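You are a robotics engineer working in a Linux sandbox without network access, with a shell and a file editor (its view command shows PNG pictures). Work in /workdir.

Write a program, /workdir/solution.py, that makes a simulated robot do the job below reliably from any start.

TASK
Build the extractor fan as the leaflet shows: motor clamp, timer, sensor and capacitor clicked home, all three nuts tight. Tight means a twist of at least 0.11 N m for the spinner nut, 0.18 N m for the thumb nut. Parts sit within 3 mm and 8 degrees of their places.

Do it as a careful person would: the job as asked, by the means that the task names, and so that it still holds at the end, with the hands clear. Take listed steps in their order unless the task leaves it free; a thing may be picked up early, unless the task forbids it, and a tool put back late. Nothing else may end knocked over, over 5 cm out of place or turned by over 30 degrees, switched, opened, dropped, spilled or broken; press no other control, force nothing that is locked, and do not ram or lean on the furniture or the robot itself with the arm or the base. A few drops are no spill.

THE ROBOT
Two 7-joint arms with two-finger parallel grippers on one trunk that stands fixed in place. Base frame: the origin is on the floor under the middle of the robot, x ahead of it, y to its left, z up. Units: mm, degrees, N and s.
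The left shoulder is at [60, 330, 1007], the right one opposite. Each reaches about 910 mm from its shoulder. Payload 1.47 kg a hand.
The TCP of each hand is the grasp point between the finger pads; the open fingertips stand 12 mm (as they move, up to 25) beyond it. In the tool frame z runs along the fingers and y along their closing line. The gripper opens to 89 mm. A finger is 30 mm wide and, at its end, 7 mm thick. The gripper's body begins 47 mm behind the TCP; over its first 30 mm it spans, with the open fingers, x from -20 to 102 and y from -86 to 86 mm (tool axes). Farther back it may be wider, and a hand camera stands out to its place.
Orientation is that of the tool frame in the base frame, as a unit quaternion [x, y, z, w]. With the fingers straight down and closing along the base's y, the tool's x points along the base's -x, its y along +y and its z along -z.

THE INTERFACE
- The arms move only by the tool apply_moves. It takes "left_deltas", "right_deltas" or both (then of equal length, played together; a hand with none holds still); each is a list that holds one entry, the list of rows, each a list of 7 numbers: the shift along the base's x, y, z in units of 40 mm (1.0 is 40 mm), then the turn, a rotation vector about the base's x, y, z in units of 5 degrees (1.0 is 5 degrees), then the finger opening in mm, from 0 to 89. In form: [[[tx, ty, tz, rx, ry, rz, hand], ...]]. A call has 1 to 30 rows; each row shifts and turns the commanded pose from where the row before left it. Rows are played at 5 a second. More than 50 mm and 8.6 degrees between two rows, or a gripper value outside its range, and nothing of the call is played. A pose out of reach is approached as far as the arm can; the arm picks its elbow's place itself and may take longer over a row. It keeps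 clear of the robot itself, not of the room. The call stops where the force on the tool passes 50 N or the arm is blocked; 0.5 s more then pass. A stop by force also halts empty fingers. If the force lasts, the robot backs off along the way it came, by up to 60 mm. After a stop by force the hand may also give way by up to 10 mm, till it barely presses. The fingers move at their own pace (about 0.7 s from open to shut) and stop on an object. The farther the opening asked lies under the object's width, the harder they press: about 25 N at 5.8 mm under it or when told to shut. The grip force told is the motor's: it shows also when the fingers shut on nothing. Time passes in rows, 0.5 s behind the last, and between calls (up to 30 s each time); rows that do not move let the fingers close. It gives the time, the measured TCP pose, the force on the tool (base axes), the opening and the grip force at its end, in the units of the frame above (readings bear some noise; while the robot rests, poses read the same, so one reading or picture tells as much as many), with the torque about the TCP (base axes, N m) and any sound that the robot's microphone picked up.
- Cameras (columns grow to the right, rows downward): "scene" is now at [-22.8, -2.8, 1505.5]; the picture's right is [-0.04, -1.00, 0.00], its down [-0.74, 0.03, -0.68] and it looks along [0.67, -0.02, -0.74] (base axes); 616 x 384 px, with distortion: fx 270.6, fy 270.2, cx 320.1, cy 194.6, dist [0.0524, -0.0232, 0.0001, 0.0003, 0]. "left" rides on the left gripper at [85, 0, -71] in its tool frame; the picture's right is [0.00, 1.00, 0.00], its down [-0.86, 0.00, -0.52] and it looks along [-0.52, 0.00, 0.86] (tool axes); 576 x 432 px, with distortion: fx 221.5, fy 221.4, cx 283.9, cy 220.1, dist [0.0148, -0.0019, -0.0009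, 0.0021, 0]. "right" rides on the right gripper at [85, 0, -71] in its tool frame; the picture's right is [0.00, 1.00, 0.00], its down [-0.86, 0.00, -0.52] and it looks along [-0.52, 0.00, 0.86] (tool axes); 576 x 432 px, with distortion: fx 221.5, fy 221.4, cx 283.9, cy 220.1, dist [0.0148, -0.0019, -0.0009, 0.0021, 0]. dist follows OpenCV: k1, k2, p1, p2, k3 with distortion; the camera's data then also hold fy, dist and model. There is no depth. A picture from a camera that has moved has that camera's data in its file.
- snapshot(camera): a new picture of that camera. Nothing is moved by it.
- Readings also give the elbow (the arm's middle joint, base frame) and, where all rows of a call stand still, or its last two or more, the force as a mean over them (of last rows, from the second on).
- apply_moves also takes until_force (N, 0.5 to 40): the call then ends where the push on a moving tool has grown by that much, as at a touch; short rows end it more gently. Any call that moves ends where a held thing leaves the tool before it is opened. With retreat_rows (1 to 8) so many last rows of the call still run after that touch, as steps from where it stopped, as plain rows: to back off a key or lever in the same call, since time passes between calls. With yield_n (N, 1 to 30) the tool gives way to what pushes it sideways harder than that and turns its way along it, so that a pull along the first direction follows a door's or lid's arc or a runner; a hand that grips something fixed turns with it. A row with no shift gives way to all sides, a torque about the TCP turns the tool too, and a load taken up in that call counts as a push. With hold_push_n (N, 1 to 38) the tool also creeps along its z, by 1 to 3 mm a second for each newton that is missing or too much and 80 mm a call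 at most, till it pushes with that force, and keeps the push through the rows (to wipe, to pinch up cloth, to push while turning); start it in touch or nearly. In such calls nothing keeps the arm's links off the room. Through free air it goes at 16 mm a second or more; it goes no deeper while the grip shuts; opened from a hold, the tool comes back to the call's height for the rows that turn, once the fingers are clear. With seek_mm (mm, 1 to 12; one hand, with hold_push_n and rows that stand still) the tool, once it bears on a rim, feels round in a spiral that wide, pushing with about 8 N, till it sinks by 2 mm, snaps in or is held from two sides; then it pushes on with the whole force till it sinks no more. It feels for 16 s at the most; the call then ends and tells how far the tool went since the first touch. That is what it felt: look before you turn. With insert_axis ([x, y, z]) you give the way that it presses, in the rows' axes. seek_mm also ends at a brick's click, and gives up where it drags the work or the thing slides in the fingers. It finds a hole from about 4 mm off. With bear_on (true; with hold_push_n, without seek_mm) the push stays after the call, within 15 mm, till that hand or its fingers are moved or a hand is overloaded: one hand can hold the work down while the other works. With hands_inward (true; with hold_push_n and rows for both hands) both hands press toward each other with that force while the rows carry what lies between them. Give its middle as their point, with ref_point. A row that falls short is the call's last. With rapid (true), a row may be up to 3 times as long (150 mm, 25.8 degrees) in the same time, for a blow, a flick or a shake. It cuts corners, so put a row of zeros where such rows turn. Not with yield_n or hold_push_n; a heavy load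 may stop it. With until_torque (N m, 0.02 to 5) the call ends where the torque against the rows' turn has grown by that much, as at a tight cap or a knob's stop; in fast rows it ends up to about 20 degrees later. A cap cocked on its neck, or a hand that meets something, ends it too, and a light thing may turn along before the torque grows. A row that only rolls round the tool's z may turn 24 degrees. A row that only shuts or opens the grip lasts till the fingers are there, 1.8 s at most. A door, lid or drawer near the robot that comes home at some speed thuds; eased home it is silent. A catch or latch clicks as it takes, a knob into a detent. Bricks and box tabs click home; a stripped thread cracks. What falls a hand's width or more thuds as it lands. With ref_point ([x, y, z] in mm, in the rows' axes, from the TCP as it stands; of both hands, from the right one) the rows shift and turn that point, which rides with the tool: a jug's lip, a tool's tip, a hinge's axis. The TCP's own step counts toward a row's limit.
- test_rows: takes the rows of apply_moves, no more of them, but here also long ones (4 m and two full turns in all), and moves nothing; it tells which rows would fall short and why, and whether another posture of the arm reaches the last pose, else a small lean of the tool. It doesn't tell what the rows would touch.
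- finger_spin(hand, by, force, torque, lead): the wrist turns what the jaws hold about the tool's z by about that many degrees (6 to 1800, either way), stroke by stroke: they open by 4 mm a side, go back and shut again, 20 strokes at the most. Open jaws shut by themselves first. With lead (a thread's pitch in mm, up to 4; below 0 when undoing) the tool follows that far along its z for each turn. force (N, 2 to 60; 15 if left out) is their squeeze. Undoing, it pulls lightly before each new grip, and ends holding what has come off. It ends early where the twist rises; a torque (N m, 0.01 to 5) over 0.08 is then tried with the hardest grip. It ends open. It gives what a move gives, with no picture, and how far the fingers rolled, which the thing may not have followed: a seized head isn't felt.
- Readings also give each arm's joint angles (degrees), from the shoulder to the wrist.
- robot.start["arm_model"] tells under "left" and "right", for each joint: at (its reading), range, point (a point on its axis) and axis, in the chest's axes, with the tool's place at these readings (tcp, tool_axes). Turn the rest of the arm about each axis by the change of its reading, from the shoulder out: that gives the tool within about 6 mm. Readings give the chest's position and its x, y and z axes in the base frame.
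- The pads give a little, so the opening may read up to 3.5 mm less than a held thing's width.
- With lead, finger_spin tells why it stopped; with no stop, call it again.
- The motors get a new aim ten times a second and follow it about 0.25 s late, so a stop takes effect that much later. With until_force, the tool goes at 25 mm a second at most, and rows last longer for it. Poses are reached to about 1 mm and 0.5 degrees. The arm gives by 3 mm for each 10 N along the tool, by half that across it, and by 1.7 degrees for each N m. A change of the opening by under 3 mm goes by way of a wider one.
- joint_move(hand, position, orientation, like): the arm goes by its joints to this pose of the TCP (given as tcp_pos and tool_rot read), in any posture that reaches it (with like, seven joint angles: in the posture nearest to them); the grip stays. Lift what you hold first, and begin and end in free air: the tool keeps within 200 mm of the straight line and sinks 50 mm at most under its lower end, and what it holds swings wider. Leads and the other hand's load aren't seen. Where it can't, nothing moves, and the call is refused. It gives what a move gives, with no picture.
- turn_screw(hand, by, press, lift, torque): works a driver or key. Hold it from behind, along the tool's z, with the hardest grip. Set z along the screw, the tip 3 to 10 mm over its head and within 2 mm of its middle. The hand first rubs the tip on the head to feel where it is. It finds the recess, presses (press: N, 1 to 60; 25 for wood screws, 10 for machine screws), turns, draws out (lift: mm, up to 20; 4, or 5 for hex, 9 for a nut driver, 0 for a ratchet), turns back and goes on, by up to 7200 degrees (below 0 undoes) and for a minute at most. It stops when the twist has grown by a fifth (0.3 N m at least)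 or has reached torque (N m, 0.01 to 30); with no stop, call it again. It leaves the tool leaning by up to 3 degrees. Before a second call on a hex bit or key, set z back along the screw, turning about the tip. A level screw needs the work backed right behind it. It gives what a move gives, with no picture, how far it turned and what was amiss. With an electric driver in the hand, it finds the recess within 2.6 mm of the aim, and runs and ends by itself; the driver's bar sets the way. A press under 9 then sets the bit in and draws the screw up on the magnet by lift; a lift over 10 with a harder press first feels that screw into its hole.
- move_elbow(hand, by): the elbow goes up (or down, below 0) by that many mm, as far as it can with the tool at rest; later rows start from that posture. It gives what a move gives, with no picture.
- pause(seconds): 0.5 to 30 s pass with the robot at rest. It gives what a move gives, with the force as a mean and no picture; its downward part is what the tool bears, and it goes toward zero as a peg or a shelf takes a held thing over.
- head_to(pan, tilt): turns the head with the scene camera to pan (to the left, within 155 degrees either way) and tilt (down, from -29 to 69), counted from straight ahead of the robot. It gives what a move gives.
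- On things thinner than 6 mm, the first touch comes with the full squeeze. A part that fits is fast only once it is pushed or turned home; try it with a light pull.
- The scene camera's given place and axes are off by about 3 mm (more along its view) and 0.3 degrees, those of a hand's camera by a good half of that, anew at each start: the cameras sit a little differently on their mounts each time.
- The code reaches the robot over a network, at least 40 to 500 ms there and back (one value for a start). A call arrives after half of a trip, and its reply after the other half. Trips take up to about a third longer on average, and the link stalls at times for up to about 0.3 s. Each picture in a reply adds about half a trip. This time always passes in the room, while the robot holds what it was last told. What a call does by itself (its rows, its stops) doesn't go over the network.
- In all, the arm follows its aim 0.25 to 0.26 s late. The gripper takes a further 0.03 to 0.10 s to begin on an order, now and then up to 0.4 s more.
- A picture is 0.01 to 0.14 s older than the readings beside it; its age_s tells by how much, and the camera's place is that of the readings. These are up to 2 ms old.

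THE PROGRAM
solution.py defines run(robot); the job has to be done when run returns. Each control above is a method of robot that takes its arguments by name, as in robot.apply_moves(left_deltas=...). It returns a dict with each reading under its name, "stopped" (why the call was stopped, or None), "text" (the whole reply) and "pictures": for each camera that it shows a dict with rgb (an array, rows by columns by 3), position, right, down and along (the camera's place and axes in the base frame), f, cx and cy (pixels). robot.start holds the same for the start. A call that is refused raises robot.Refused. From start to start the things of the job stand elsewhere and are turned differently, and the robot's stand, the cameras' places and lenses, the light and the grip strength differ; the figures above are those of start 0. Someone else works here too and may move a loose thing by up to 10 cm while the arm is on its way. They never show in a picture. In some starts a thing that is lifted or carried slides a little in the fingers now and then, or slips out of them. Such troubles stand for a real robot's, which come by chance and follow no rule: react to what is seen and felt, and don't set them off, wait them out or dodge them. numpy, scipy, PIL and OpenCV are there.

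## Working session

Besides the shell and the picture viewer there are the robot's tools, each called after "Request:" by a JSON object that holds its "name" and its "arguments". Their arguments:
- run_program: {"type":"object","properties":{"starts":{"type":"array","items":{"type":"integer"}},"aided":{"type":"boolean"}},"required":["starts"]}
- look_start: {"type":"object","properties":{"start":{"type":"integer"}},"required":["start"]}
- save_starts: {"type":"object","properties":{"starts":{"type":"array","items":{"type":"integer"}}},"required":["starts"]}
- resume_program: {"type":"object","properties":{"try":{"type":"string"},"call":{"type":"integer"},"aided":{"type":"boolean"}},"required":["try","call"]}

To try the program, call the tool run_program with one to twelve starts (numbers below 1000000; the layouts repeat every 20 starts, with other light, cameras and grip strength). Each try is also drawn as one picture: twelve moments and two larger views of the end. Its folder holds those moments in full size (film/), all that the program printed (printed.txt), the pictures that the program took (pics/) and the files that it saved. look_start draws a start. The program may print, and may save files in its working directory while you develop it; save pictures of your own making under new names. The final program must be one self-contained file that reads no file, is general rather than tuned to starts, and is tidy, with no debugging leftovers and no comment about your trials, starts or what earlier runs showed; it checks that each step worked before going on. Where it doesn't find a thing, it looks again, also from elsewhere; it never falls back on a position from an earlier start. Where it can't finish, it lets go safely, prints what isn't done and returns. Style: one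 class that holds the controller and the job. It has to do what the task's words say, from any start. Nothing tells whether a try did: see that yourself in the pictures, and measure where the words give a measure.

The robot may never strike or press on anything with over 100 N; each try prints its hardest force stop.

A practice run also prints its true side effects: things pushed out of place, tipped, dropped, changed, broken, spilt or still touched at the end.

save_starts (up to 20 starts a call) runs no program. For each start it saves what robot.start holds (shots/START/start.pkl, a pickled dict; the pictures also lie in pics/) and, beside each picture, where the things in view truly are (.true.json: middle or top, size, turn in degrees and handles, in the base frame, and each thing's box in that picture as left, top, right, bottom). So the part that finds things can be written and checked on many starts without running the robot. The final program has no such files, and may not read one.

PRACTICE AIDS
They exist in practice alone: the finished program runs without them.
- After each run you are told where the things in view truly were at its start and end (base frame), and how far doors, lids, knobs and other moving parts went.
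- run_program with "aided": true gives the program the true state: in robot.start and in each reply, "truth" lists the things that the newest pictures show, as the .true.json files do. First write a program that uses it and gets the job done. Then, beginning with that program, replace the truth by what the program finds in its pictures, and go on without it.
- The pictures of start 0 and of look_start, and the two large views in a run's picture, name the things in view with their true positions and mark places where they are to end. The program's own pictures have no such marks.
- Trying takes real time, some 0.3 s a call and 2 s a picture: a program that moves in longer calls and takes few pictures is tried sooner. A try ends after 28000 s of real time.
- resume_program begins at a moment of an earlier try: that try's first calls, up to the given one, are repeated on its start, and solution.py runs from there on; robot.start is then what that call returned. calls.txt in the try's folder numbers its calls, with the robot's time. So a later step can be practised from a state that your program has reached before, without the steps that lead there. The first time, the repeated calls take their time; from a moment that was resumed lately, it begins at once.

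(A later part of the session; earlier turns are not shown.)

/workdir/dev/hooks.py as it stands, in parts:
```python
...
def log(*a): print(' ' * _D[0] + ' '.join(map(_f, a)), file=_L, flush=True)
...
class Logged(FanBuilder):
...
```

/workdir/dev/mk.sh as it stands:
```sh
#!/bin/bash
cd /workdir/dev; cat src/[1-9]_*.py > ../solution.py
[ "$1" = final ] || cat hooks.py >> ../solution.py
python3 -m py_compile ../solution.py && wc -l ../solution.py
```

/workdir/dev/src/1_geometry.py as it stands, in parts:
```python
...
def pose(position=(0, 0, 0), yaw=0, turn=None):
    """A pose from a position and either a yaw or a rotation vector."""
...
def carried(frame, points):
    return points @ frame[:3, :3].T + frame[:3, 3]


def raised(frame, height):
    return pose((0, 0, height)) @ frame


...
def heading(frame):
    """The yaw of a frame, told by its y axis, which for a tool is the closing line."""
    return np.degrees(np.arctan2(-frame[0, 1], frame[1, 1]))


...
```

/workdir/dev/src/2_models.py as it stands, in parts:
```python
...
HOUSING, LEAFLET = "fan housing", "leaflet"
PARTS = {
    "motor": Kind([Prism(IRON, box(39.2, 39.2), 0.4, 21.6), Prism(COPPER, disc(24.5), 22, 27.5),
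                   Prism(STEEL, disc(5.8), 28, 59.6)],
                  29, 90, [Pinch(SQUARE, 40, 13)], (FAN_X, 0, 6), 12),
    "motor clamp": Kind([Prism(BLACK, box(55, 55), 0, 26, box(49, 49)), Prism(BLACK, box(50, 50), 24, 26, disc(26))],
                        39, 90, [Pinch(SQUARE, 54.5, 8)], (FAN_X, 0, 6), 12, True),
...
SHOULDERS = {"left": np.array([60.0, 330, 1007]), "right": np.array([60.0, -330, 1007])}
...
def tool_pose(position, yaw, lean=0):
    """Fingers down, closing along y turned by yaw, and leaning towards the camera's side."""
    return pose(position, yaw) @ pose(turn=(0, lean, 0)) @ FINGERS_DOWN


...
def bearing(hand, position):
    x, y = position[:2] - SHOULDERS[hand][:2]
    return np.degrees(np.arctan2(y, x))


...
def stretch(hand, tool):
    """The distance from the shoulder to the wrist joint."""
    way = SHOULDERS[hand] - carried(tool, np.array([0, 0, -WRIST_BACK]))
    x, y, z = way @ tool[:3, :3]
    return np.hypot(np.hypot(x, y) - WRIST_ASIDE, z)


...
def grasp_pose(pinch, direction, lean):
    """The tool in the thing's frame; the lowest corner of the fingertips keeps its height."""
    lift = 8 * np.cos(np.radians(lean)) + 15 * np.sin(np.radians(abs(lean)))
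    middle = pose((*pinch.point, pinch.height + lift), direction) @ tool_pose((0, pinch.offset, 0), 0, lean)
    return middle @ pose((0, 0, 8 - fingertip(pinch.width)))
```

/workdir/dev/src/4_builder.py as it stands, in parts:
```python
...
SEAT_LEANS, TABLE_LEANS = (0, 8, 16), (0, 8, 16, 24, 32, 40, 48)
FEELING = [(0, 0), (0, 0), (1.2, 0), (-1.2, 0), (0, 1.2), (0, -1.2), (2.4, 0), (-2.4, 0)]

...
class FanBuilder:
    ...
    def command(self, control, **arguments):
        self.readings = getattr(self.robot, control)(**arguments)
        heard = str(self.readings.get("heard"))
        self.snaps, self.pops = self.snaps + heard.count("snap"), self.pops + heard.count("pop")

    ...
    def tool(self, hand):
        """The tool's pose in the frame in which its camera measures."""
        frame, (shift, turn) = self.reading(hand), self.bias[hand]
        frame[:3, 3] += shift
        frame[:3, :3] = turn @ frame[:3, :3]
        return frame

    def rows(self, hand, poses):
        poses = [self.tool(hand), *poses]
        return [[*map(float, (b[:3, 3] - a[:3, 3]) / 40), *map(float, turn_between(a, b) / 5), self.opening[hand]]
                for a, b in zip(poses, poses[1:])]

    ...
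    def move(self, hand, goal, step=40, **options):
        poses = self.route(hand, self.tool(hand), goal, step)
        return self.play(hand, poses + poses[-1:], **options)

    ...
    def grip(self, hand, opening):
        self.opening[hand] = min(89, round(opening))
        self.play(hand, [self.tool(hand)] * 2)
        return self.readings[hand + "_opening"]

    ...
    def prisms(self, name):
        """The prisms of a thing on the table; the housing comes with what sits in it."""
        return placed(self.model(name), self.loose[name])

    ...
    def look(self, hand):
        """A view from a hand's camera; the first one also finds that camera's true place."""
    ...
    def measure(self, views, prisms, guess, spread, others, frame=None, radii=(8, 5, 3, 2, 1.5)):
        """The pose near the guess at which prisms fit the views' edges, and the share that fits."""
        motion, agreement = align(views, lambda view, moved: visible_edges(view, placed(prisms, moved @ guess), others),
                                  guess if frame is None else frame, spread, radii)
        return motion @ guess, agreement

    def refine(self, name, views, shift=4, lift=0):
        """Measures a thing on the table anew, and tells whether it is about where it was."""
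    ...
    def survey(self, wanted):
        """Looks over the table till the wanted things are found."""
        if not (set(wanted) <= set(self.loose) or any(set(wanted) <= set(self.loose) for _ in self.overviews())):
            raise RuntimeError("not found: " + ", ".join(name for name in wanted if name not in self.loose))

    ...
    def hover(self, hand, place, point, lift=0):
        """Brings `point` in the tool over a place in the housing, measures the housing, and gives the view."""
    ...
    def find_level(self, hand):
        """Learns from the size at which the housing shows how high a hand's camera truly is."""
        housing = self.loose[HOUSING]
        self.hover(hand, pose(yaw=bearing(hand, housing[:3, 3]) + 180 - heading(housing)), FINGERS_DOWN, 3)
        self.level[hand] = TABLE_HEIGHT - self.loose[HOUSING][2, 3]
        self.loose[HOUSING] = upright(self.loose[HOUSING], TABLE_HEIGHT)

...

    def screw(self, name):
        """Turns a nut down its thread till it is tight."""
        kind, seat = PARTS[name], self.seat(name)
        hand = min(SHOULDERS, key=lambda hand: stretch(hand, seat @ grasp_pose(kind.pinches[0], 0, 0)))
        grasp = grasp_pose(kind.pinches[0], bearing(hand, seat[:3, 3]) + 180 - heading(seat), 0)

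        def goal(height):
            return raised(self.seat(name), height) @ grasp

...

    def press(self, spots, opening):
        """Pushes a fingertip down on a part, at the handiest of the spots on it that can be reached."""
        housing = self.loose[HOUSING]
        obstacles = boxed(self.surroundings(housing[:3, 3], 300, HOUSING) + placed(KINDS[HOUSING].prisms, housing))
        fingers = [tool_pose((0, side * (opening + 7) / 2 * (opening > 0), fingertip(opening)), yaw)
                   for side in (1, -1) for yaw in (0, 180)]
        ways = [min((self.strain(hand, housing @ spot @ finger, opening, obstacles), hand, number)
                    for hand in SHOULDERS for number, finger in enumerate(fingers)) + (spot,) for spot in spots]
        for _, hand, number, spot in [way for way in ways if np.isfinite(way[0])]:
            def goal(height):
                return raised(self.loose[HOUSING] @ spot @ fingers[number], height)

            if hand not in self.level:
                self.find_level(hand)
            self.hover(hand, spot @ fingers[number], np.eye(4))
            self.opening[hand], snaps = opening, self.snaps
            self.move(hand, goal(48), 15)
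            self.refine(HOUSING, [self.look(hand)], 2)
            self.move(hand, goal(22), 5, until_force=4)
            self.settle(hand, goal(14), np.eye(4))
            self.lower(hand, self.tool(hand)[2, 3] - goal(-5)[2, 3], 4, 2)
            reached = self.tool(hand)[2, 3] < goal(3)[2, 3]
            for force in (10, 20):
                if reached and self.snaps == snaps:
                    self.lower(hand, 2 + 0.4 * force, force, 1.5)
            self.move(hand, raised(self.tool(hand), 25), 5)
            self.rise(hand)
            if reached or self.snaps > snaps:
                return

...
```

```bash
cd /workdir; grep -v 'look v\|measure \|pause' runs/027_start100/log.txt | sed -n '/>hover\|CENTRE/,$p' | sed 's/^ *//; s/apply //; s/, /,/g' | cut -c1-210 | head -110
```

```text
CENTRE [-1.09,-0.07,0.93] <682.5 -111.8 802.0 y-90.6 t0.0> 0.96 179.52
.21 t412 r n3 p[682.4,-111.9,828.3] F[-0.6,-0.1,-0.1] M0.01 o40.2 
CENTRE [0.17,0.94,-0.55] <682.4 -111.9 802.0 y-90.6 t0.0> 0.99 179.52
.23 t414 r n3 p[682.4,-110.4,828.6] F[-1.1,-0.2,-0.1] M0.0 o40.2 
CENTRE [0.22,-0.65,-0.05] <682.6 -111.7 802.0 y-90.6 t0.0> 0.99 179.52
.25 t416 r n3 p[682.4,-111.5,828.7] F[0.3,0.0,1.0] M-0.06 o40.2 
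CENTRE [0.12,0.52,-0.16] <682.7 -111.8 802.0 y-90.6 t0.0> 0.95 179.52
.27 t418 r n3 p[682.5,-110.3,828.7] F[-0.3,0.8,-0.4] M-0.02 o40.2 
CENTRE [0.16,-0.56,0.04] <682.9 -111.7 802.0 y-90.6 t0.0> 0.97 179.52
.29 t420 r n3 p[681.7,-111.2,828.8] F[-0.7,-0.6,0.5] M0.0 o40.2 
CENTRE [-0.65,0.17,-0.07] <682.9 -111.7 802.0 y-90.6 t0.0> 0.97 179.52
.31 t422 r n3 p[681.7,-110.9,828.9] F[-1.4,-0.2,-0.4] M0.02 o26.1 
.32 t429 r n30 p[681.3,-111.0,827.8] F[0.3,-0.5,-1.3] M0.01 o26.1 q[34,48,-23,73,19,62,155] 
ROLLED 330.06 5.08 179.47
.33 t430 r n2 p[681.3,-111.0,829.0] F[0.5,-0.1,0.1] M0.0 o35.6 
.34 t437 r n30 p[682.0,-111.3,828.6] F[0.7,-0.7,-0.1] M0.03 o35.6 q[6,48,20,72,-16,63,-63] 
.35 t440 r n13 p[681.6,-111.2,827.9] F[-0.1,0.1,-1.0] M-0.01 o35.6 q[-3,52,36,72,-30,66,-150] 
.36 t442 r n2 p[682.1,-110.2,828.8] F[-0.1,0.6,-1.0] M0.0 o35.6 
CENTRE [0.34,-0.43,0.74] <682.5 -111.4 801.1 y-90.6 t0.0> 0.99 179.54
.38 t443 r n3 p[681.5,-111.5,828.1] F[-0.1,-0.4,-0.7] M0.02 o35.6 
CENTRE [-0.55,0.75,0.06] <682.4 -111.3 801.1 y-90.6 t0.0> 0.97 179.54
.40 t445 r n3 p[682.0,-110.4,827.9] F[0.0,-0.1,0.2] M0.03 o35.6 
CENTRE [0.02,-0.28,0.34] <682.6 -111.6 801.1 y-90.6 t0.0> 0.97 179.53
.42 t447 r n3 p[682.0,-110.5,828.2] F[0.2,-0.6,-0.3] M0.0 o26.1 
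.43 t454 r n30 p[680.5,-110.5,827.4] F[1.1,-0.1,0.3] M0.01 o26.1 q[35,48,-24,74,20,62,155] 
ROLLED 329.69 4.17 179.46
.44 t456 r n2 p[680.8,-110.8,828.4] F[0.1,-0.2,0.9] M0.01 o35.5 
.45 t462 r n30 p[680.7,-110.7,828.7] F[-0.4,0.7,0.9] M0.04 o35.5 q[7,47,19,74,-16,62,-63] 
.46 t466 r n13 p[681.0,-111.0,828.4] F[0.8,-0.1,1.4] M0.03 o35.5 q[-3,51,35,72,-30,65,-150] 
.47 t467 r n2 p[682.0,-110.1,826.6] F[-0.1,-0.4,-0.1] M-0.02 o35.5 
CENTRE [0.68,-1.02,-0.39] <681.8 -111.9 800.2 y-90.6 t0.0> 0.99 179.55
.49 t469 r n3 p[681.5,-111.5,827.3] F[-0.5,0.1,0.2] M-0.02 o35.5 
CENTRE [0.14,0.36,0.5] <681.8 -112.0 800.2 y-90.6 t0.0> 0.96 179.55
.51 t471 r n3 p[680.6,-111.5,826.5] F[0.6,-0.4,0.7] M-0.01 o35.5 
CENTRE [-0.54,0.32,-0.59] <681.7 -111.9 800.2 y-90.6 t0.0> 0.96 179.55
.53 t473 r n3 p[680.6,-111.2,826.7] F[-0.7,0.6,-0.4] M-0.01 o25.8 
.54 t480 r n30 p[680.6,-111.4,825.9] F[0.5,-0.3,-0.5] M0.01 o25.8 q[36,48,-25,74,21,62,154] 
ROLLED 330.13 3.25 179.47
.55 t481 r n2 p[680.3,-111.5,826.9] F[0.3,1.0,0.4] M-0.01 o35.6 
.56 t488 r n30 p[680.5,-111.2,829.5] F[0.7,0.2,-0.5] M-0.01 o35.6 q[7,47,18,73,-15,62,-63] 
.57 t491 r n13 p[680.0,-110.8,830.3] F[-0.5,0.6,-0.7] M0.03 o35.6 q[-2,51,34,73,-29,66,-150] 
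.58 t492 r n2 p[681.9,-111.9,826.5] F[-0.4,-0.4,-0.5] M-0.03 o35.6 
CENTRE [0.43,0.44,0.77] <681.8 -111.3 799.3 y-90.6 t0.0> 0.97 179.49
.60 t494 r n3 p[680.9,-110.4,825.4] F[-0.5,-0.4,0.3] M0.01 o35.6 
CENTRE [-0.29,-0.66,-0.35] <681.8 -111.9 799.3 y-90.6 t0.0> 0.99 179.49
.62 t496 r n3 p[682.3,-111.6,825.5] F[0.9,0.3,-1.0] M0.03 o35.6 
CENTRE [0.81,0.59,-0.69] <681.6 -111.9 799.3 y-90.6 t0.0> 0.96 179.50
.64 t498 r n3 p[681.1,-111.2,826.6] F[0.2,0.1,0.7] M-0.02 o35.6 
CENTRE [-0.06,0.33,0.6] <681.6 -112.0 799.3 y-90.6 t0.0> 0.95 179.50
.66 t500 r n3 p[681.1,-111.1,826.7] F[-0.4,-0.4,0.0] M-0.01 o25.9 
.67 t507 r n30 p[680.7,-111.4,826.2] F[0.0,0.5,-0.7] M-0.04 o25.9 q[36,48,-25,74,21,62,154] 
ROLLED 330.29 2.33 179.41
.68 t508 r n2 p[680.6,-111.5,826.9] F[-1.2,0.9,0.2] M0.01 o35.6 
.69 t515 r n30 p[679.9,-111.1,827.7] F[-0.2,-0.5,-0.1] M0.02 o35.6 q[7,47,18,74,-15,62,-63] 
.70 t518 r n13 p[680.3,-110.0,826.7] F[0.6,-0.6,-0.2] M0.0 o35.6 q[-2,51,34,73,-29,65,-150] 
.71 t520 r n2 p[681.0,-111.6,824.9] F[-0.5,0.1,-0.8] M0.0 o35.6 
CENTRE [-0.2,0.28,-0.04] <681.8 -112.2 798.3 y-90.6 t0.0> 0.96 179.39
.73 t522 r n3 p[681.1,-111.6,825.1] F[0.2,1.3,0.1] M-0.05 o25.9 
.74 t528 r n30 p[679.8,-111.5,824.7] F[1.0,-1.0,0.7] M-0.02 o25.9 q[36,48,-25,74,22,62,154] 
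ROLLED 330.14 1.42 179.40
.75 t530 r n2 p[679.9,-111.3,825.2] F[-0.6,-0.2,0.1] M0.01 o35.4 
.76 t536 r n30 p[679.7,-111.3,825.2] F[-1.0,0.3,0.1] M0.03 o35.4 q[7,47,18,74,-15,62,-63] 
.77 t540 r n13 p[680.8,-111.7,826.0] F[0.1,0.8,0.0] M0.02 o35.4 q[-2,51,34,73,-29,65,-150] 
.78 t541 r n2 p[680.6,-111.4,823.6] F[0.3,0.3,-0.1] M0.0 o35.4 
CENTRE [0.06,-0.21,-0.62] <680.7 -112.3 797.4 y-90.6 t0.0> 0.99 179.53
.80 t543 r n3 p[680.5,-111.7,823.3] F[0.8,-1.3,0.7] M0.01 o25.9 
.81 t550 r n30 p[679.7,-112.1,823.1] F[0.4,0.0,-1.4] M0.01 o25.9 q[37,48,-26,75,22,61,154] {'heard': 'pop'}
ROLLED 330.03 0.50 179.06
.82 t551 r n2 p[679.6,-112.1,823.1] F[-0.1,0.2,-0.1] M0.01 o35.8 
.83 t558 r n30 p[679.2,-112.4,826.2] F[-0.1,0.0,-0.8] M0.02 o35.8 q[7,47,18,74,-15,61,-63] 
.84 t562 r n13 p[678.9,-112.2,827.7] F[0.2,0.0,0.4] M-0.02 o35.8 q[-3,50,34,74,-28,64,-151] 
.85 t563 r n2 p[681.0,-111.7,823.2] F[0.5,0.6,0.3] M-0.01 o35.8 
CENTRE [-0.14,-0.08,-0.06] <681.9 -112.4 796.5 y-90.6 t0.0> 0.92 179.48
.87 t565 r n3 p[681.0,-111.7,823.2] F[0.2,-0.9,0.1] M0.02 o26.0 
.88 t569 r n30 p[680.7,-112.1,823.1] F[-0.2,-0.6,0.5] M-0.07 o25.5 q[18,46,2,74,-2,60,12] {'stopped': 'stopped in row 18 (right hand): the torque grew by the amount asked; the commanded pose is now the measured
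ROLLED 177.02 0.01 179.47
.89 finge t581 r n0 p[680.9,-111.9,823.1] F[0.0,0.3,0.3] M-0.02 o39.5 q[19,46,0,74,0,60,22] {'stopped': 'the twist at the wrist rose to the torque asked for','fingers rolled': 2.0,'strokes': 2}
.90 t582 r n2 p[680.9,-111.9,823.1] F[0.3,0.2,0.5] M0.04 o25.7 
.91 t583 r n2 p[680.9,-111.9,823.2] F[0.5,0.6,0.3] M-0.02 o25.7 
.92 t584 r n2 p[680.9,-111.9,823.2] F[-0.1,0.7,-0.4] M0.01 o25.7 
.93 t585 r n1 p[680.9,-112.0,823.2] F[0.3,-0.3,-0.2] M0.05 o25.7 
.100 t593 r n1 p[680.8,-111.7,823.2] F[0.2,-1.6,-0.4] M0.0 o25.7 
.107 t601 r n1 p[680.9,-111.9,823.2] F[-0.6,-0.1,0.3] M0.29 o25.7 
.114 t609 r n1 p[680.9,-111.9,823.2] F[0.1,-0.5,-0.3] M0.3 o25.7 
.121 t616 r n1 p[681.0,-111.9,823.2] F[-2.5,-1.6,0.3] M0.3 o25.7 
.128 t624 r n1 p[681.4,-111.8,823.2] F[-2.2,0.7,0.0] M0.34 o25.7 
.135 t632 r n1 p[681.3,-111.8,823.2] F[-0.5,-0.1,-0.4] M0.3 o25.7 
.142 t640 r n1 p[681.2,-111.8,823.2] F[0.3,0.5,-0.2] M0.38 o25.7 
.149 t647 r n1 p[681.1,-111.8,823.2] F[-0.4,0.3,-0.6] M0.42 o25.7 
.156 t655 r n1 p[681.1,-111.9,823.2] F[-0.1,-1.4,-0.1] M0.4 o25.7 
.163 t663 r n2 p[681.1,-111.9,823.2] F[-0.3,-0.4,0.1] M0.02 o39.7 
.164 t665 r n4 p[682.6,-110.8,882.9] F[0.4,0.1,-0.3] M-0.02 o39.7 
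END [motor motor clamp timer sensor capacitor impeller] real 665 cpu 27
```

```bash
cd /workdir; grep -E '^ *\.(9[3-9]|1[0-6][0-9]) ' runs/027_start100/log.txt | awk '{for(i=1;i<=NF;i++) if($i ~ /^M/) printf "%s%s", ($2=="apply"?"\n"$3" ":" "), $i}'; echo; grep -h -A3 "torque asked" runs/022_start10[0-3]/log.txt | grep finge | cut -c1-250
```

```text
t585 M0.05 M0.0 M-0.02 M0.02 M0.03 M0.0
t593 M0.0 M0.02 M0.01 M0.01 M-0.02 M0.03
t601 M0.29 M0.18 M0.12 M0.08 M0.03 M0.07
t609 M0.3 M0.19 M0.18 M0.11 M0.06 M0.07
t616 M0.3 M0.2 M0.12 M0.14 M0.07 M0.08
t624 M0.34 M0.2 M0.14 M0.12 M0.08 M0.07
t632 M0.3 M0.19 M0.12 M0.15 M0.06 M0.11
t640 M0.38 M0.25 M0.14 M0.1 M0.1 M0.09
t647 M0.42 M0.26 M0.17 M0.19 M0.16 M0.13
t655 M0.4 M0.32 M0.27 M0.17 M0.12 M0.14
t663 M0.02
t665 M-0.02
  .182 finge t511 r n0 p[681.4, -110.0, 826.0] F[0.2, 0.1, 0.0] M-0.01 o39.0 q[29, 47, -14, 73, 11, 62, 105] {'stopped': 'the twist at the wrist rose to the torque asked for', 'fingers rolled': 129.0, 'strokes': 3}
  .293 finge t863 r n0 p[732.0, -162.5, 848.2] F[-0.4, 0.2, 0.2] M-0.03 o38.4 q[11, 54, 5, 56, -4, 70, 0] {'stopped': 'the twist at the wrist rose to the torque asked for', 'fingers rolled': 174.0, 'strokes': 4}
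  .325 finge t1056 r n0 p[630.8, -58.6, 849.4] F[0.9, 0.1, -0.4] M0.04 o39.7 q[19, 38, 8, 83, -6, 59, 5] {'stopped': 'the twist at the wrist rose to the torque asked for', 'fingers rolled': 174.0, 'strokes': 4}
  .193 finge t546 r n0 p[614.5, -152.9, 824.2] F[0.1, -0.7, 0.4] M0.01 o39.6 q[20, 30, -3, 100, 2, 49, 39] {'stopped': 'the twist at the wrist rose to the torque asked for', 'fingers rolled': 194.0, 'strokes': 4}
  .278 finge t842 r n0 p[670.5, -105.3, 849.8] F[-0.7, 0.2, -0.1] M-0.04 o39.6 q[16, 42, 6, 76, -4, 62, 9] {'stopped': 'the twist at the wrist rose to the torque asked for', 'fingers rolled': 174.0, 'strokes': 4}
  .318 finge t1054 r n0 p[559.5, -199.6, 851.9] F[0.2, -0.5, 0.4] M0.03 o38.6 q[8, 17, 6, 116, -2, 47, 1] {'stopped': 'the twist at the wrist rose to the torque asked for', 'fingers rolled': 164.0, 'strokes': 4}
  .319 finge t1085 r n0 p[559.6, -199.8, 852.8] F[0.5, -0.2, 0.3] M0.0 o38.6 q[-15, 19, 31, 115, -13, 49, -110] {'fingers rolled': -300.0, 'strokes': 4}
  .321 finge t1115 r n0 p[559.9, -200.1, 850.9] F[0.2, 0.0, -0.4] M-0.02 o38.2 q[12, 17, 3, 115, -1, 48, 60] {'stopped': 'the twist at the wrist rose to the torque asked for', 'fingers rolled': 291.0, 'strokes': 4}
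  .192 finge t583 r n0 p[591.6, -62.8, 824.8] F[-1.4, -0.4, 0.7] M0.02 o39.7 q[31, 33, -5, 96, 4, 52, 79] {'stopped': 'the twist at the wrist rose to the torque asked for', 'fingers rolled': 492.0, 'strokes': 5}
  .298 finge t960 r n0 p[650.0, -106.7, 849.6] F[0.6, 0.9, 0.6] M0.0 o39.8 q[18, 38, 4, 83, -3, 59, 20] {'stopped': 'the twist at the wrist rose to the torque asked for', 'fingers rolled': 174.0, 'strokes': 4}
  .329 finge t1152 r n0 p[533.7, -21.5, 850.0] F[-0.7, 0.1, 0.3] M-0.01 o39.6 q[53, 27, -23, 103, 13, 53, 121] {'stopped': 'the twist at the wrist rose to the torque asked for', 'fingers rolled': 141.0, 'strokes': 3}
  .236 finge t654 r n0 p[628.3, -176.5, 824.8] F[-0.3, -0.2, 0.9] M0.02 o39.5 q[28, 33, -15, 98, 10, 51, 108] {'stopped': 'the twist at the wrist rose to the torque asked for', 'fingers rolled': 142.0, 'strokes': 3}
  .404 finge t1098 r n0 p[581.2, -121.1, 848.4] F[0.7, -0.7, -0.5] M0.01 o39.7 q[43, 27, -24, 104, 14, 52, 124] {'stopped': 'the twist at the wrist rose to the torque asked for', 'fingers rolled': 191.0, 'strokes': 3}
  .436 finge t1292 r n0 p[673.7, -232.7, 849.5] F[0.4, 0.5, 0.3] M0.01 o39.7 q[9, 36, 0, 86, 0, 58, 16] {'stopped': 'the twist at the wrist rose to the torque asked for', 'fingers rolled': 174.0, 'strokes': 4}
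```

```bash
cd /workdir; cat > solution.py <<'E'
import numpy as np
from scipy.spatial.transform import Rotation as Ro
H='right'
def show(tag,R):
    z=Ro.from_quat(R[H+'_tool_rot']).as_matrix()[:2,2]
    print(tag,'t%.0f'%R['t'],R[H+'_tcp_pos'],np.degrees(z).round(1),R.get(H+'_mean force',R[H+'_force']),R[H+'_moment'],R[H+'_opening'],R[H+'_gripper_force'],R[H+'_joint angles'],{k:v for k,v in R.items() if k in('stopped','heard','fingers rolled','strokes') and v})
def run(robot):
    def mv(rows,**k): return robot.apply_moves(**{H+'_deltas':[rows]},**k)
    def wrist(R,to):
        q=list(R[H+'_joint angles']); r=Ro.from_quat(R[H+'_tool_rot'])*Ro.from_rotvec([0,0,to-q[6]],degrees=True); q[6]=to
        return robot.joint_move(hand=H,position=R[H+'_tcp_pos'],orientation=r.as_quat().tolist(),like=q)
    R=mv([[0,0,-3.5/40,0,0,0,40]]*4+[[0]*6+[34]]); show('start',R)
    R=wrist(R,-160); show('back',R)
    for i in range(4):
        R=mv([[0]*6+[23.5]]*3); show('grip',R)
        R=wrist(R,160); show('roll',R)
        R=mv([[0]*6+[34]]*2); show('open',R)
        R=wrist(R,-160); show('back',R)
E
```

```text
(no output)
```

Request:
{"name": "resume_program", "arguments": {"try": "022_start100", "call": 177}}

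```text
start 100: the program ran to its end; ended at 434 s after 18 calls; force stops 0; side effects: none; picture: runs/028_start100/film.png
truly, at the start (base frame, mm): fan housing middle [685.0, -146.0, 787.0], turned -92.0 degrees; fan motor middle [564.0, 22.0, 770.0], turned 174.0 degrees; impeller middle [749.0, 49.0, 751.0], turned 121.0 degrees; duct ring middle [731.0, 285.0, 775.0], turned -156.0 degrees; fan grille middle [811.0, -381.0, 751.0], turned 92.0 degrees; motor clamp middle [602.0, 184.0, 753.0], turned 175.0 degrees; timer module middle [644.0, -434.0, 758.0], turned 10.0 degrees; humidity sensor middle [539.0, -197.0, 758.0], turned 43.0 degrees; capacitor middle [779.0, -529.0, 760.0], turned 155.0 degrees; spinner nut middle [730.0, 139.0, 748.0], turned 78.0 degrees; thumb nut middle [594.0, -308.0, 748.0], turned -153.0 degrees; thumb nut middle [694.0, -335.0, 748.0], turned 65.0 degrees
truly, at the end (base frame, mm): fan housing middle [680.0, -145.0, 787.0], turned -91.0 degrees; impeller middle [681.0, -111.0, 785.0], turned 92.0 degrees; duct ring middle [731.0, 285.0, 775.0], turned -156.0 degrees; fan grille middle [811.0, -381.0, 751.0], turned 92.0 degrees; motor clamp middle [681.0, -111.0, 760.0], turned 89.0 degrees; timer module middle [726.0, -219.0, 764.0], turned -91.0 degrees; humidity sensor middle [634.0, -218.0, 765.0], turned 90.0 degrees; spinner nut middle [681.0, -111.0, 806.0], turned -130.0 degrees; thumb nut middle [594.0, -308.0, 748.0], turned -153.0 degrees; thumb nut middle [694.0, -335.0, 748.0], turned 65.0 degrees; fan leaflet middle [1013.0, -185.0, 873.0], turned -88.0 degrees
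.6] [-1.1, -0.3, 0.9] [0.0, -0.02, 0.02] 33.6 0.1 [13.2, 46.2, 9.8, 72.8, -8.6, 62.0, 4.0] {}
back t360 [681.3, -109.4, 830.0] [-0.1 -0.5] [-0.1, -0.3, 0.6] [0.0, 0.03, 0.01] 33.6 0.0 [11.8, 46.5, 12.0, 72.7, -10.3, 62.1, -159.2] {}
grip t362 [680.9, -110.1, 830.4] [-0.1 -0.7] [0.13, -1.41, 0.74] [-0.11, -0.01, -0.03] 25.9 5.7 [11.8, 46.4, 11.9, 72.8, -10.4, 62.2, -159.0] {'heard': 'pop'}
roll t370 [680.7, -110.4, 830.9] [-0.2 -0.6] [-0.4, 0.9, -0.2] [-0.01, 0.02, 0.01] 25.9 5.4 [12.9, 46.2, 10.2, 72.7, -8.8, 62.3, 159.1] {}
open t372 [680.9, -110.2, 830.5] [-0.2 -0.6] [0.01, 0.03, -0.6] [0.03, -0.01, 0.0] 33.8 0.1 [13.0, 46.3, 10.1, 72.5, -8.7, 62.4, 159.1] {}
back t379 [680.7, -110.6, 830.6] [-0.2 -0.5] [-0.5, -0.2, 0.1] [-0.01, 0.04, 0.01] 33.8 0.0 [11.3, 46.3, 12.5, 73.0, -10.7, 62.1, -158.9] {}
grip t381 [680.3, -110.4, 830.3] [-0.2 -0.5] [-0.04, -0.14, 0.21] [-0.01, 0.01, 0.01] 25.7 5.0 [11.3, 46.3, 12.5, 73.0, -10.7, 62.1, -158.9] {}
roll t388 [680.5, -110.6, 829.8] [-0.3 -0.4] [0.8, -0.6, 0.4] [-0.01, 0.01, 0.01] 25.7 5.1 [12.7, 46.1, 10.3, 73.1, -8.7, 61.9, 158.6] {}
open t389 [680.4, -110.6, 829.8] [-0.2 -0.3] [0.01, -0.31, 0.42] [0.0, -0.01, 0.01] 34.7 0.1 [12.7, 46.1, 10.3, 73.1, -8.7, 61.9, 158.6] {}
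back t396 [680.1, -110.5, 830.2] [-0.2 -0.5] [0.4, 0.7, 0.3] [-0.03, -0.01, -0.01] 34.7 0.0 [11.4, 46.2, 12.4, 73.2, -10.6, 62.0, -158.7] {}
grip t398 [680.1, -110.5, 830.1] [-0.2 -0.5] [-0.12, 0.12, -0.14] [0.0, -0.02, 0.0] 25.8 5.3 [11.4, 46.2, 12.4, 73.2, -10.6, 62.0, -158.7] {}
roll t406 [680.0, -111.0, 829.7] [-0.5 -0.3] [-0.5, 0.5, 0.1] [0.03, -0.03, -0.02] 25.8 5.6 [13.6, 46.0, 9.0, 73.0, -7.5, 62.1, 158.2] {}
open t408 [680.3, -110.9, 830.2] [-0.5 -0.3] [-0.04, 0.1, -0.41] [-0.06, -0.02, 0.01] 34.3 0.1 [13.6, 46.1, 8.9, 72.8, -7.5, 62.2, 158.2] {}
back t415 [680.1, -110.9, 830.1] [-0.2 -0.4] [-0.6, -0.6, -1.2] [-0.03, 0.0, -0.02] 34.3 0.0 [11.5, 46.1, 12.1, 73.2, -10.1, 62.0, -158.6] {}
grip t417 [680.1, -110.8, 830.2] [-0.2 -0.4] [0.13, 0.14, 0.09] [-0.01, 0.0, 0.0] 26.2 6.4 [11.5, 46.1, 12.1, 73.2, -10.1, 62.0, -158.6] {}
roll t425 [680.0, -110.9, 829.7] [-0.4 -0.3] [-0.9, -0.2, -0.5] [0.02, -0.02, -0.04] 26.2 6.1 [12.9, 46.1, 10.0, 73.0, -8.3, 62.1, 159.1] {}
open t427 [679.8, -110.7, 830.2] [-0.3 -0.2] [-0.06, 0.02, -0.32] [0.01, -0.03, 0.02] 33.6 0.1 [12.9, 45.9, 10.0, 73.4, -8.3, 61.8, 159.1] {}
back t434 [679.9, -110.9, 829.8] [-0.2 -0.4] [0.5, -0.1, 0.0] [-0.04, -0.03, 0.0] 33.6 0.0 [11.6, 46.0, 12.0, 73.5, -10.0, 61.7, -159.0] {}
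```

```bash
cd /workdir/dev; cp -r src src_bak3; python3 - <<'E'
p='src/4_builder.py'; s=open(p).read()
a=s.index('    def screw(self, name):'); b=s.index('    def press(self, spots, opening):')
new='''    def swivel(self, hand, place, twist):
        """Turns the last joint to a clockwise angle, with the fingers straight down at a place.

        The other joints keep still, so the tool wanders far less than in a roll by rows.
        """
        joints, sense = self.readings[hand + "_joint angles"], 1 if hand == "right" else -1
        goal, (shift, turn) = tool_pose(place, heading(self.tool(hand)) + sense * joints[6] - twist), self.bias[hand]
        self.command("joint_move", hand=hand, position=(place - shift).tolist(), like=[*joints[:6], sense * twist],
                     orientation=Rotation.from_matrix(turn.T @ goal[:3, :3]).as_quat().tolist())
        if self.readings["stopped"]:
            raise RuntimeError(f"the {hand} arm was stopped: {self.readings['stopped']}")

    def straddle(self, name, hand, twist):
        """Measures a nut from two sides, sets the open fingers evenly round it, and tells their place."""
        kind, views, nut = PARTS[name], [], self.loose[HOUSING] @ self.fitted[name]
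        grasp = grasp_pose(kind.pinches[0], 0, 0)[:3, 3]
        for angle in (twist + 90, twist):
            self.swivel(hand, nut[:3, 3] + grasp, angle)
            views.append(self.look(hand))
        others = self.prisms(HOUSING)[:-len(kind.prisms)]
        nut, agreement = self.measure(views, kind.prisms, nut, (1, 1, 1, 0, 0, 0), others, radii=(4, 3, 2, 1.5))
        if agreement < 0.4:
            raise RuntimeError(f"the {name} is not seen between the fingers")
        self.fitted[name] = inv(self.loose[HOUSING]) @ nut
        aim = place = nut[:3, 3] + grasp
        for _ in range(6):
            x, y, _ = carried(inv(self.tool(hand)), place)
            log('OFF', x, y)
            if abs(x) < 0.5 and abs(y) < 0.35:
                break
            self.swivel(hand, aim, twist)
            aim = aim + 0.5 * (place - self.tool(hand)[:3, 3])
        return place

    def screw(self, name):
        """Turns a nut down its thread and tight. A push from the side would lever the motor clamp out."""
        kind, seat, width = PARTS[name], self.seat(name), PARTS[name].pinches[0].width
        hand = min(SHOULDERS, key=lambda hand: stretch(hand, seat @ grasp_pose(kind.pinches[0], 0, 0)))
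        grasp = grasp_pose(kind.pinches[0], bearing(hand, seat[:3, 3]) + 180 - heading(seat), 0)

        def height():
            return self.fitted[name][2, 3] - kind.seat[2]

        def goal(extra):
            return raised(self.seat(name), height() + extra) @ grasp

        if hand not in self.level:
            self.find_level(hand)
        self.hover(hand, pose(kind.seat), inv(grasp))
        self.opening[hand] = round(width + 14)
        self.move(hand, goal(22), 15)
        self.refine(HOUSING, [self.look(hand)], 2)
        if self.move(hand, goal(0), 5, until_force=5):
            raise RuntimeError(f"the fingers met something over the {name}")
        for _ in range(int((height() + 0.3) * 360 / (2 * SWIVEL * PITCH)) + 1):
            place = self.straddle(name, hand, -SWIVEL)
            log('NUT', height(), place)
            self.grip(hand, width - 2.5)
            self.swivel(hand, place - (0, 0, PITCH * SWIVEL / 180), SWIVEL)
            self.fitted[name] = raised(self.fitted[name], -min(max(height(), 0), PITCH * SWIVEL / 180))
            self.grip(hand, width + 12)
        self.straddle(name, hand, 0)
        self.command("finger_spin", hand=hand, by=720, force=15, torque=kind.torque, lead=PITCH)
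        tight = "torque asked for" in str(self.readings["stopped"])
        self.grip(hand, width + 12)
        self.straddle(name, hand, 0)
        log('NUT', height(), tight)
        if tight and height() > kind.thread / 3:
            self.command("finger_spin", hand=hand, by=-300, force=40, lead=-PITCH)
            raise RuntimeError(f"the {name} jammed on its thread")
        if not tight:
            raise RuntimeError(f"the {name} did not come tight")

'''
s=s[:a]+new+s[b:]
s=s.replace("FEELING = [","PITCH, SWIVEL = 1.0, 160\nFEELING = [")
open(p,'w').write(s)
E
cat > exp5.py <<'E'


def _test(s, name):
    hand = min(s.away)
    s.grip(hand, 0); s.grip(hand, 0); m = []
    for i in range(5):
        s.command("apply_moves", **{hand + "_deltas": [[[0, 0, 0, 0, 0, -0.3, 0]]]}); m.append(s.readings[hand + '_moment'][2])
        if m[-1] > 0.25: break
    print(name, m, s.readings.get('heard')); s.grip(hand, 40)
def _build(s):
    for n in list(PARTS)[:7]:
        s.fitted[n] = pose(PARTS[n].seat) @ pose((0, 0, PARTS[n].thread), 0); s.done.append(n)
    s.opening['right'] = 40
    s.move('right', raised(s.tool('right'), 60))
    s.survey([LEAFLET, HOUSING])
    s.screw('spinner nut'); _test(s, 'spinner')
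    print('pops', s.pops)
Logged.build = _build
E
./mk.sh; cat exp5.py >> ../solution.py
```

```text
1715 ../solution.py
```

Request:
{"name": "resume_program", "arguments": {"try": "022_start100", "call": 177}}

```text
start 100: the program ran to its end; ended at 607 s after 106 calls; force stops 0; side effects: none; picture: runs/029_start100/film.png
truly, at the start (base frame, mm): fan housing middle [685.0, -146.0, 787.0], turned -92.0 degrees; fan motor middle [564.0, 22.0, 770.0], turned 174.0 degrees; impeller middle [749.0, 49.0, 751.0], turned 121.0 degrees; duct ring middle [731.0, 285.0, 775.0], turned -156.0 degrees; fan grille middle [811.0, -381.0, 751.0], turned 92.0 degrees; motor clamp middle [602.0, 184.0, 753.0], turned 175.0 degrees; timer module middle [644.0, -434.0, 758.0], turned 10.0 degrees; humidity sensor middle [539.0, -197.0, 758.0], turned 43.0 degrees; capacitor middle [779.0, -529.0, 760.0], turned 155.0 degrees; spinner nut middle [730.0, 139.0, 748.0], turned 78.0 degrees; thumb nut middle [594.0, -308.0, 748.0], turned -153.0 degrees; thumb nut middle [694.0, -335.0, 748.0], turned 65.0 degrees
truly, at the end (base frame, mm): fan housing middle [680.0, -145.0, 787.0], turned -91.0 degrees; impeller middle [681.0, -110.0, 785.0], turned 90.0 degrees; duct ring middle [731.0, 285.0, 775.0], turned -156.0 degrees; fan grille middle [811.0, -381.0, 751.0], turned 92.0 degrees; motor clamp middle [681.0, -111.0, 759.0], turned 89.0 degrees; timer module middle [725.0, -220.0, 764.0], turned -91.0 degrees; humidity sensor middle [633.0, -218.0, 765.0], turned 89.0 degrees; spinner nut middle [681.0, -111.0, 804.0], turned 36.0 degrees; thumb nut middle [594.0, -308.0, 748.0], turned -153.0 degrees; thumb nut middle [694.0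, -335.0, 748.0], turned 65.0 degrees; fan leaflet middle [1013.0, -185.0, 873.0], turned -88.0 degrees
spinner [0.04, 0.11, 0.38] None
pops 0
```

```bash
cd /workdir; grep -v 'look v' runs/029_start100/log.txt | sed -n '/>screw/,$p' | sed 's/^ *//; s/apply //; s/, /,/g' | cut -c1-150 | head -130
```

```text
>screw spinner nut
>find_level right
.11 t398 r n8 p[677.6,-142.9,884.6] F[0.0,-0.7,0.4] M-0.01 o88.7 q[11,39,9,76,-6,66,4] 
measure fan housing [0.78,-1.75,-1.62] [0.0,0.0,-0.02] 0.86
.13 t401 r n2 p[679.5,-108.8,886.9] F[0.1,-0.1,-0.1] M-0.02 o88.7 
measure fan housing [0.07,-0.34,0.0] [0.0,0.0,0.02] 0.85
.15 t404 r n4 p[682.2,-112.0,850.5] F[-0.7,0.3,-0.2] M0.02 o40.2 
measure fan housing [0.0,0.21,0.0] [0.0,0.0,-0.04] 0.74
.17 t407 r n6 p[680.4,-110.7,829.6] F[-0.3,0.7,-0.3] M-0.01 o40.2 
.18 joint t409 r n0 p[680.2,-110.7,829.0] F[-0.6,-0.6,-1.2] M-0.02 o40.2 q[12,46,11,74,-9,61,-69] 
.20 joint t412 r n0 p[680.3,-110.9,829.5] F[0.5,0.4,-0.4] M0.01 o40.2 q[10,46,14,74,-12,62,-159] 
measure spinner nut [0.78,0.85,0.07] [0.0,0.0,0.0] 0.77
OFF -1.06 -0.41
.22 joint t414 r n0 p[681.3,-111.3,829.4] F[-0.5,0.5,0.2] M0.01 o40.2 q[10,46,14,73,-12,62,-160] 
OFF -0.09 0.06
NUT 6.07 [681.75,-111.66,829.95]
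.23 t415 r n2 p[681.3,-110.9,829.4] F[0.3,-0.7,-0.2] M0.0 o25.9 
.24 joint t423 r n0 p[681.0,-110.9,828.6] F[-0.3,0.2,-0.3] M0.01 o25.9 q[10,46,14,73,-11,62,160] 
.25 t424 r n2 p[681.2,-111.1,828.6] F[-0.6,0.8,0.5] M-0.01 o38.5 
.26 joint t430 r n0 p[681.2,-111.2,828.4] F[-0.4,0.0,-0.3] M0.04 o38.5 q[9,47,16,73,-13,62,-69] 
.28 joint t433 r n0 p[681.5,-110.9,828.6] F[0.0,-0.5,0.5] M0.02 o38.5 q[8,47,18,73,-15,62,-159] 
measure spinner nut [-0.18,-0.67,0.14] [0.0,0.0,-0.0] 0.80
OFF 0.63 0.12
.30 joint t434 r n0 p[680.5,-110.9,828.6] F[0.7,0.4,0.5] M0.02 o38.5 q[8,47,18,74,-15,62,-160] 
OFF -0.36 0.00
NUT 5.33 [681.08,-111.47,829.2]
.31 t436 r n2 p[681.3,-110.8,828.8] F[0.8,0.6,0.1] M0.02 o26.0 
.32 joint t443 r n0 p[681.1,-110.7,828.0] F[-1.0,0.2,0.5] M0.01 o26.0 q[10,47,15,73,-12,62,159] 
.33 t444 r n2 p[681.1,-110.8,828.0] F[0.7,-0.7,0.1] M0.01 o37.6 
.34 joint t450 r n0 p[680.9,-111.2,828.3] F[0.6,0.2,0.0] M-0.05 o37.6 q[9,46,16,74,-13,61,-69] 
.36 joint t453 r n0 p[680.8,-111.1,828.5] F[0.6,-1.0,0.2] M0.0 o37.6 q[8,47,18,74,-14,62,-160] 
measure spinner nut [0.16,0.04,-0.09] [0.0,0.0,-0.0] 0.83
OFF 0.21 0.02
NUT 4.35 [681.12,-111.63,828.23]
.38 t455 r n2 p[680.8,-111.0,828.3] F[-0.3,-0.3,-0.6] M0.0 o25.4 
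.39 joint t462 r n0 p[680.9,-111.0,827.4] F[0.0,0.3,-0.1] M0.03 o25.4 q[9,46,15,74,-13,61,159] 
.40 t463 r n2 p[680.9,-111.0,827.4] F[-0.6,0.1,-0.1] M0.0 o37.9 
.41 joint t469 r n0 p[680.8,-111.4,827.6] F[-0.5,-0.5,1.2] M-0.01 o37.9 q[9,46,16,74,-13,61,-70] 
.43 joint t472 r n0 p[681.1,-111.0,827.4] F[-0.8,0.6,-0.2] M-0.03 o37.9 q[8,47,17,74,-14,62,-160] 
measure spinner nut [-0.11,0.16,0.02] [0.0,0.0,0.0] 0.83
OFF 0.14 0.51
.45 joint t474 r n0 p[681.0,-110.1,826.5] F[0.6,0.9,-0.7] M0.03 o37.9 q[8,47,17,73,-14,62,-160] 
OFF 0.15 -0.39
.46 joint t474 r n0 p[681.0,-110.2,826.6] F[-0.9,-0.4,0.8] M0.04 o37.9 q[8,47,17,73,-14,62,-160] 
OFF 0.13 -0.29
NUT 3.49 [681.28,-111.52,827.36]
.47 t476 r n2 p[681.0,-110.7,826.5] F[0.3,0.4,0.6] M0.03 o25.6 
.48 joint t483 r n0 p[681.0,-110.5,825.6] F[0.5,-0.4,0.9] M0.0 o25.6 q[9,47,15,74,-13,61,159] 
.49 t484 r n2 p[681.0,-110.5,825.6] F[-0.6,0.5,-0.4] M0.0 o38.1 
.50 joint t490 r n0 p[680.9,-110.6,825.8] F[-0.2,0.6,0.2] M0.03 o38.1 q[9,47,15,74,-13,61,-70] 
.52 joint t493 r n0 p[680.7,-110.7,826.0] F[0.8,-0.3,-0.3] M0.03 o38.1 q[8,47,17,74,-14,62,-159] 
measure spinner nut [0.05,-0.07,-0.02] [0.0,0.0,-0.0] 0.80
OFF -0.05 0.02
NUT 2.58 [681.22,-111.57,826.45]
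.54 t495 r n2 p[680.8,-110.8,826.1] F[-0.1,-1.0,0.4] M-0.01 o26.1 
.55 joint t502 r n0 p[680.8,-110.9,825.5] F[-0.1,-0.5,0.1] M-0.01 o26.1 q[10,47,14,74,-12,61,159] 
.56 t504 r n2 p[680.8,-110.9,825.5] F[-0.5,-0.2,0.3] M0.01 o37.7 
.57 joint t509 r n0 p[680.6,-110.2,824.8] F[0.9,-0.4,0.0] M-0.02 o37.7 q[9,47,16,74,-13,61,-69] 
.59 joint t512 r n0 p[680.5,-110.6,825.0] F[0.4,-1.0,0.5] M0.02 o37.7 q[8,47,18,74,-15,61,-159] 
measure spinner nut [0.06,0.06,0.02] [0.0,0.0,0.0] 0.83
OFF -0.21 -0.21
NUT 1.71 [681.27,-111.63,825.59]
.61 t514 r n2 p[680.7,-110.8,824.9] F[-0.9,-0.3,0.3] M-0.03 o25.3 
.62 joint t521 r n0 p[680.6,-110.8,824.2] F[0.7,0.0,-0.3] M-0.01 o25.3 q[10,47,14,74,-12,61,159] 
.63 t523 r n2 p[680.6,-110.8,824.2] F[-0.8,0.0,-0.4] M-0.03 o37.8 
.64 joint t528 r n0 p[680.6,-110.7,824.5] F[-0.4,-0.7,-0.4] M-0.02 o37.8 q[9,47,16,74,-13,61,-69] 
.66 joint t531 r n0 p[680.6,-111.1,824.2] F[-0.3,0.3,-0.7] M-0.04 o37.8 q[8,47,17,74,-14,61,-160] 
measure spinner nut [-0.27,-0.12,0.23] [0.0,0.0,-0.0] 0.79
OFF -0.25 0.50
.68 joint t533 r n0 p[680.6,-111.0,824.3] F[0.2,0.0,-0.4] M0.01 o37.8 q[8,47,17,74,-14,61,-160] 
OFF -0.25 0.40
.69 joint t534 r n0 p[680.5,-110.1,825.1] F[1.1,-0.3,-0.5] M0.0 o37.8 q[8,47,17,74,-14,61,-160] 
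OFF -0.24 -0.51
.70 joint t535 r n0 p[680.8,-111.1,824.1] F[0.0,-0.7,-0.4] M-0.03 o37.8 q[8,47,17,74,-14,61,-160] 
OFF -0.06 0.52
.71 joint t536 r n0 p[680.8,-110.1,824.1] F[-0.2,0.3,-0.2] M0.0 o37.8 q[8,47,17,74,-14,61,-160] 
OFF 0.05 -0.47
.72 joint t537 r n0 p[680.9,-111.2,824.9] F[0.7,-0.4,0.0] M0.02 o37.8 q[8,47,17,74,-14,61,-160] 
OFF 0.03 0.63
.73 joint t538 r n0 p[680.9,-110.0,824.9] F[-0.8,-0.3,0.1] M-0.01 o37.8 q[8,47,17,74,-14,61,-160] 
NUT 1.05 [681.16,-111.36,824.92]
.74 t539 r n2 p[681.0,-110.4,824.9] F[0.8,-1.5,0.9] M-0.01 o25.9 
.75 joint t546 r n0 p[681.1,-110.4,823.8] F[1.0,0.2,-0.2] M0.04 o25.9 q[9,47,15,74,-13,61,159] 
.76 t548 r n2 p[681.0,-110.4,823.8] F[-0.3,-0.4,0.7] M0.01 o37.5 
.77 joint t553 r n0 p[680.9,-110.0,823.8] F[0.8,0.0,0.2] M-0.01 o37.5 q[9,47,16,74,-13,61,-70] 
.79 joint t556 r n0 p[680.8,-111.0,823.2] F[-0.7,-0.1,0.2] M-0.01 o37.5 q[7,47,18,74,-15,61,-159] 
measure spinner nut [0.16,0.09,0.15] [0.0,0.0,-0.0] 0.77
OFF -0.02 0.10
NUT 0.31 [681.25,-111.52,824.18]
.81 t558 r n2 p[680.7,-110.7,823.3] F[-0.3,0.6,-0.8] M-0.03 o25.3 
.82 joint t566 r n0 p[680.8,-110.9,823.4] F[-0.6,0.6,0.8] M0.1 o26.0 q[10,47,15,74,-12,61,158] 
.83 t567 r n2 p[680.8,-110.9,823.4] F[-0.9,-0.3,-0.1] M0.02 o37.8 
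.84 joint t569 r n0 p[680.9,-110.7,823.6] F[0.4,-0.3,0.0] M0.0 o37.8 q[10,47,13,74,-11,61,90] 
.86 joint t572 r n0 p[680.5,-111.0,823.2] F[-0.5,-0.5,-0.3] M0.01 o37.8 q[10,47,14,74,-11,61,0] 
measure spinner nut [-0.22,0.36,0.06] [0.0,0.0,0.0] 0.76
OFF 0.55 -0.01
.88 joint t574 r n0 p[680.5,-111.0,823.1] F[0.1,0.5,1.1] M-0.02 o37.8 q[10,47,14,74,-11,61,0] 
OFF 0.55 -0.01
.89 joint t575 r n0 p[681.4,-111.0,824.0] F[0.8,0.6,0.5] M-0.02 o37.8 q[10,47,13,74,-11,61,0] 
OFF -0.26 -0.39
.90 joint t576 r n0 p[681.6,-110.9,824.0] F[-0.4,-0.5,0.3] M-0.01 o37.8 q[10,47,13,74,-11,61,0] 
OFF -0.48 -0.39
.91 joint t577 r n0 p[680.6,-109.7,823.0] F[-0.3,0.9,0.3] M0.03 o37.8 q[10,47,14,74,-11,61,0] 
OFF -0.09 1.12
.92 joint t578 r n0 p[680.6,-111.3,823.2] F[0.3,0.0,0.3] M0.0 o37.8 q[10,47,13,74,-11,61,0] 
OFF 0.59 -0.32
.93 joint t579 r n0 p[681.5,-111.2,824.3] F[0.8,-0.1,0.4] M0.01 o37.8 q[10,47,13,74,-11,61,0] 
.94 finge t591 r n0 p[681.1,-110.6,823.8] F[0.5,0.5,0.3] M-0.02 o38.4 q[11,46,12,74,-11,61,4] {'stopped': 'the twist at the wrist rose to the torque a
.95 t592 r n2 p[681.1,-110.6,823.8] F[0.7,-0.8,-0.1] M0.02 o38.4 
.96 joint t595 r n0 p[681.1,-110.5,824.0] F[-0.2,0.8,0.6] M-0.02 o38.4 q[13,46,10,74,-9,61,89] 
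.98 joint t598 r n0 p[681.1,-110.4,822.9] F[-0.6,0.2,0.4] M0.01 o38.4 q[13,46,10,74,-9,61,0] 
measure spinner nut [-0.0,0.09,0.1] [0.0,0.0,-0.0] 0.77
OFF -0.13 0.38
.100 joint t600 r n0 p[681.2,-110.4,823.3] F[-0.9,-0.7,0.0] M0.0 o38.4 q[13,46,10,74,-9,61,0] 
OFF -0.22 0.33
NUT 0.15 True
.101 t601 r n2 p[681.2,-110.5,823.4] F[-0.4,-0.4,0.1] M-0.01 o25.4 
.102 t602 r n2 p[681.2,-110.5,823.4] F[0.0,0.1,-0.4] M-0.02 o25.4 
.103 t603 r n1 p[681.1,-110.3,823.4] F[-0.4,0.4,-0.2] M0.04 o25.4 
.104 t604 r n1 p[681.3,-110.6,823.4] F[-0.3,-1.2,-0.3] M0.11 o25.4 
.105 t605 r n1 p[681.3,-110.6,823.3] F[0.4,-0.3,0.2] M0.38 o25.4 
.106 t606 r n2 p[681.3,-110.6,823.3] F[0.2,0.2,-0.4] M-0.01 o39.5 
END [motor motor clamp timer sensor capacitor impeller] real 565 cpu 29
```

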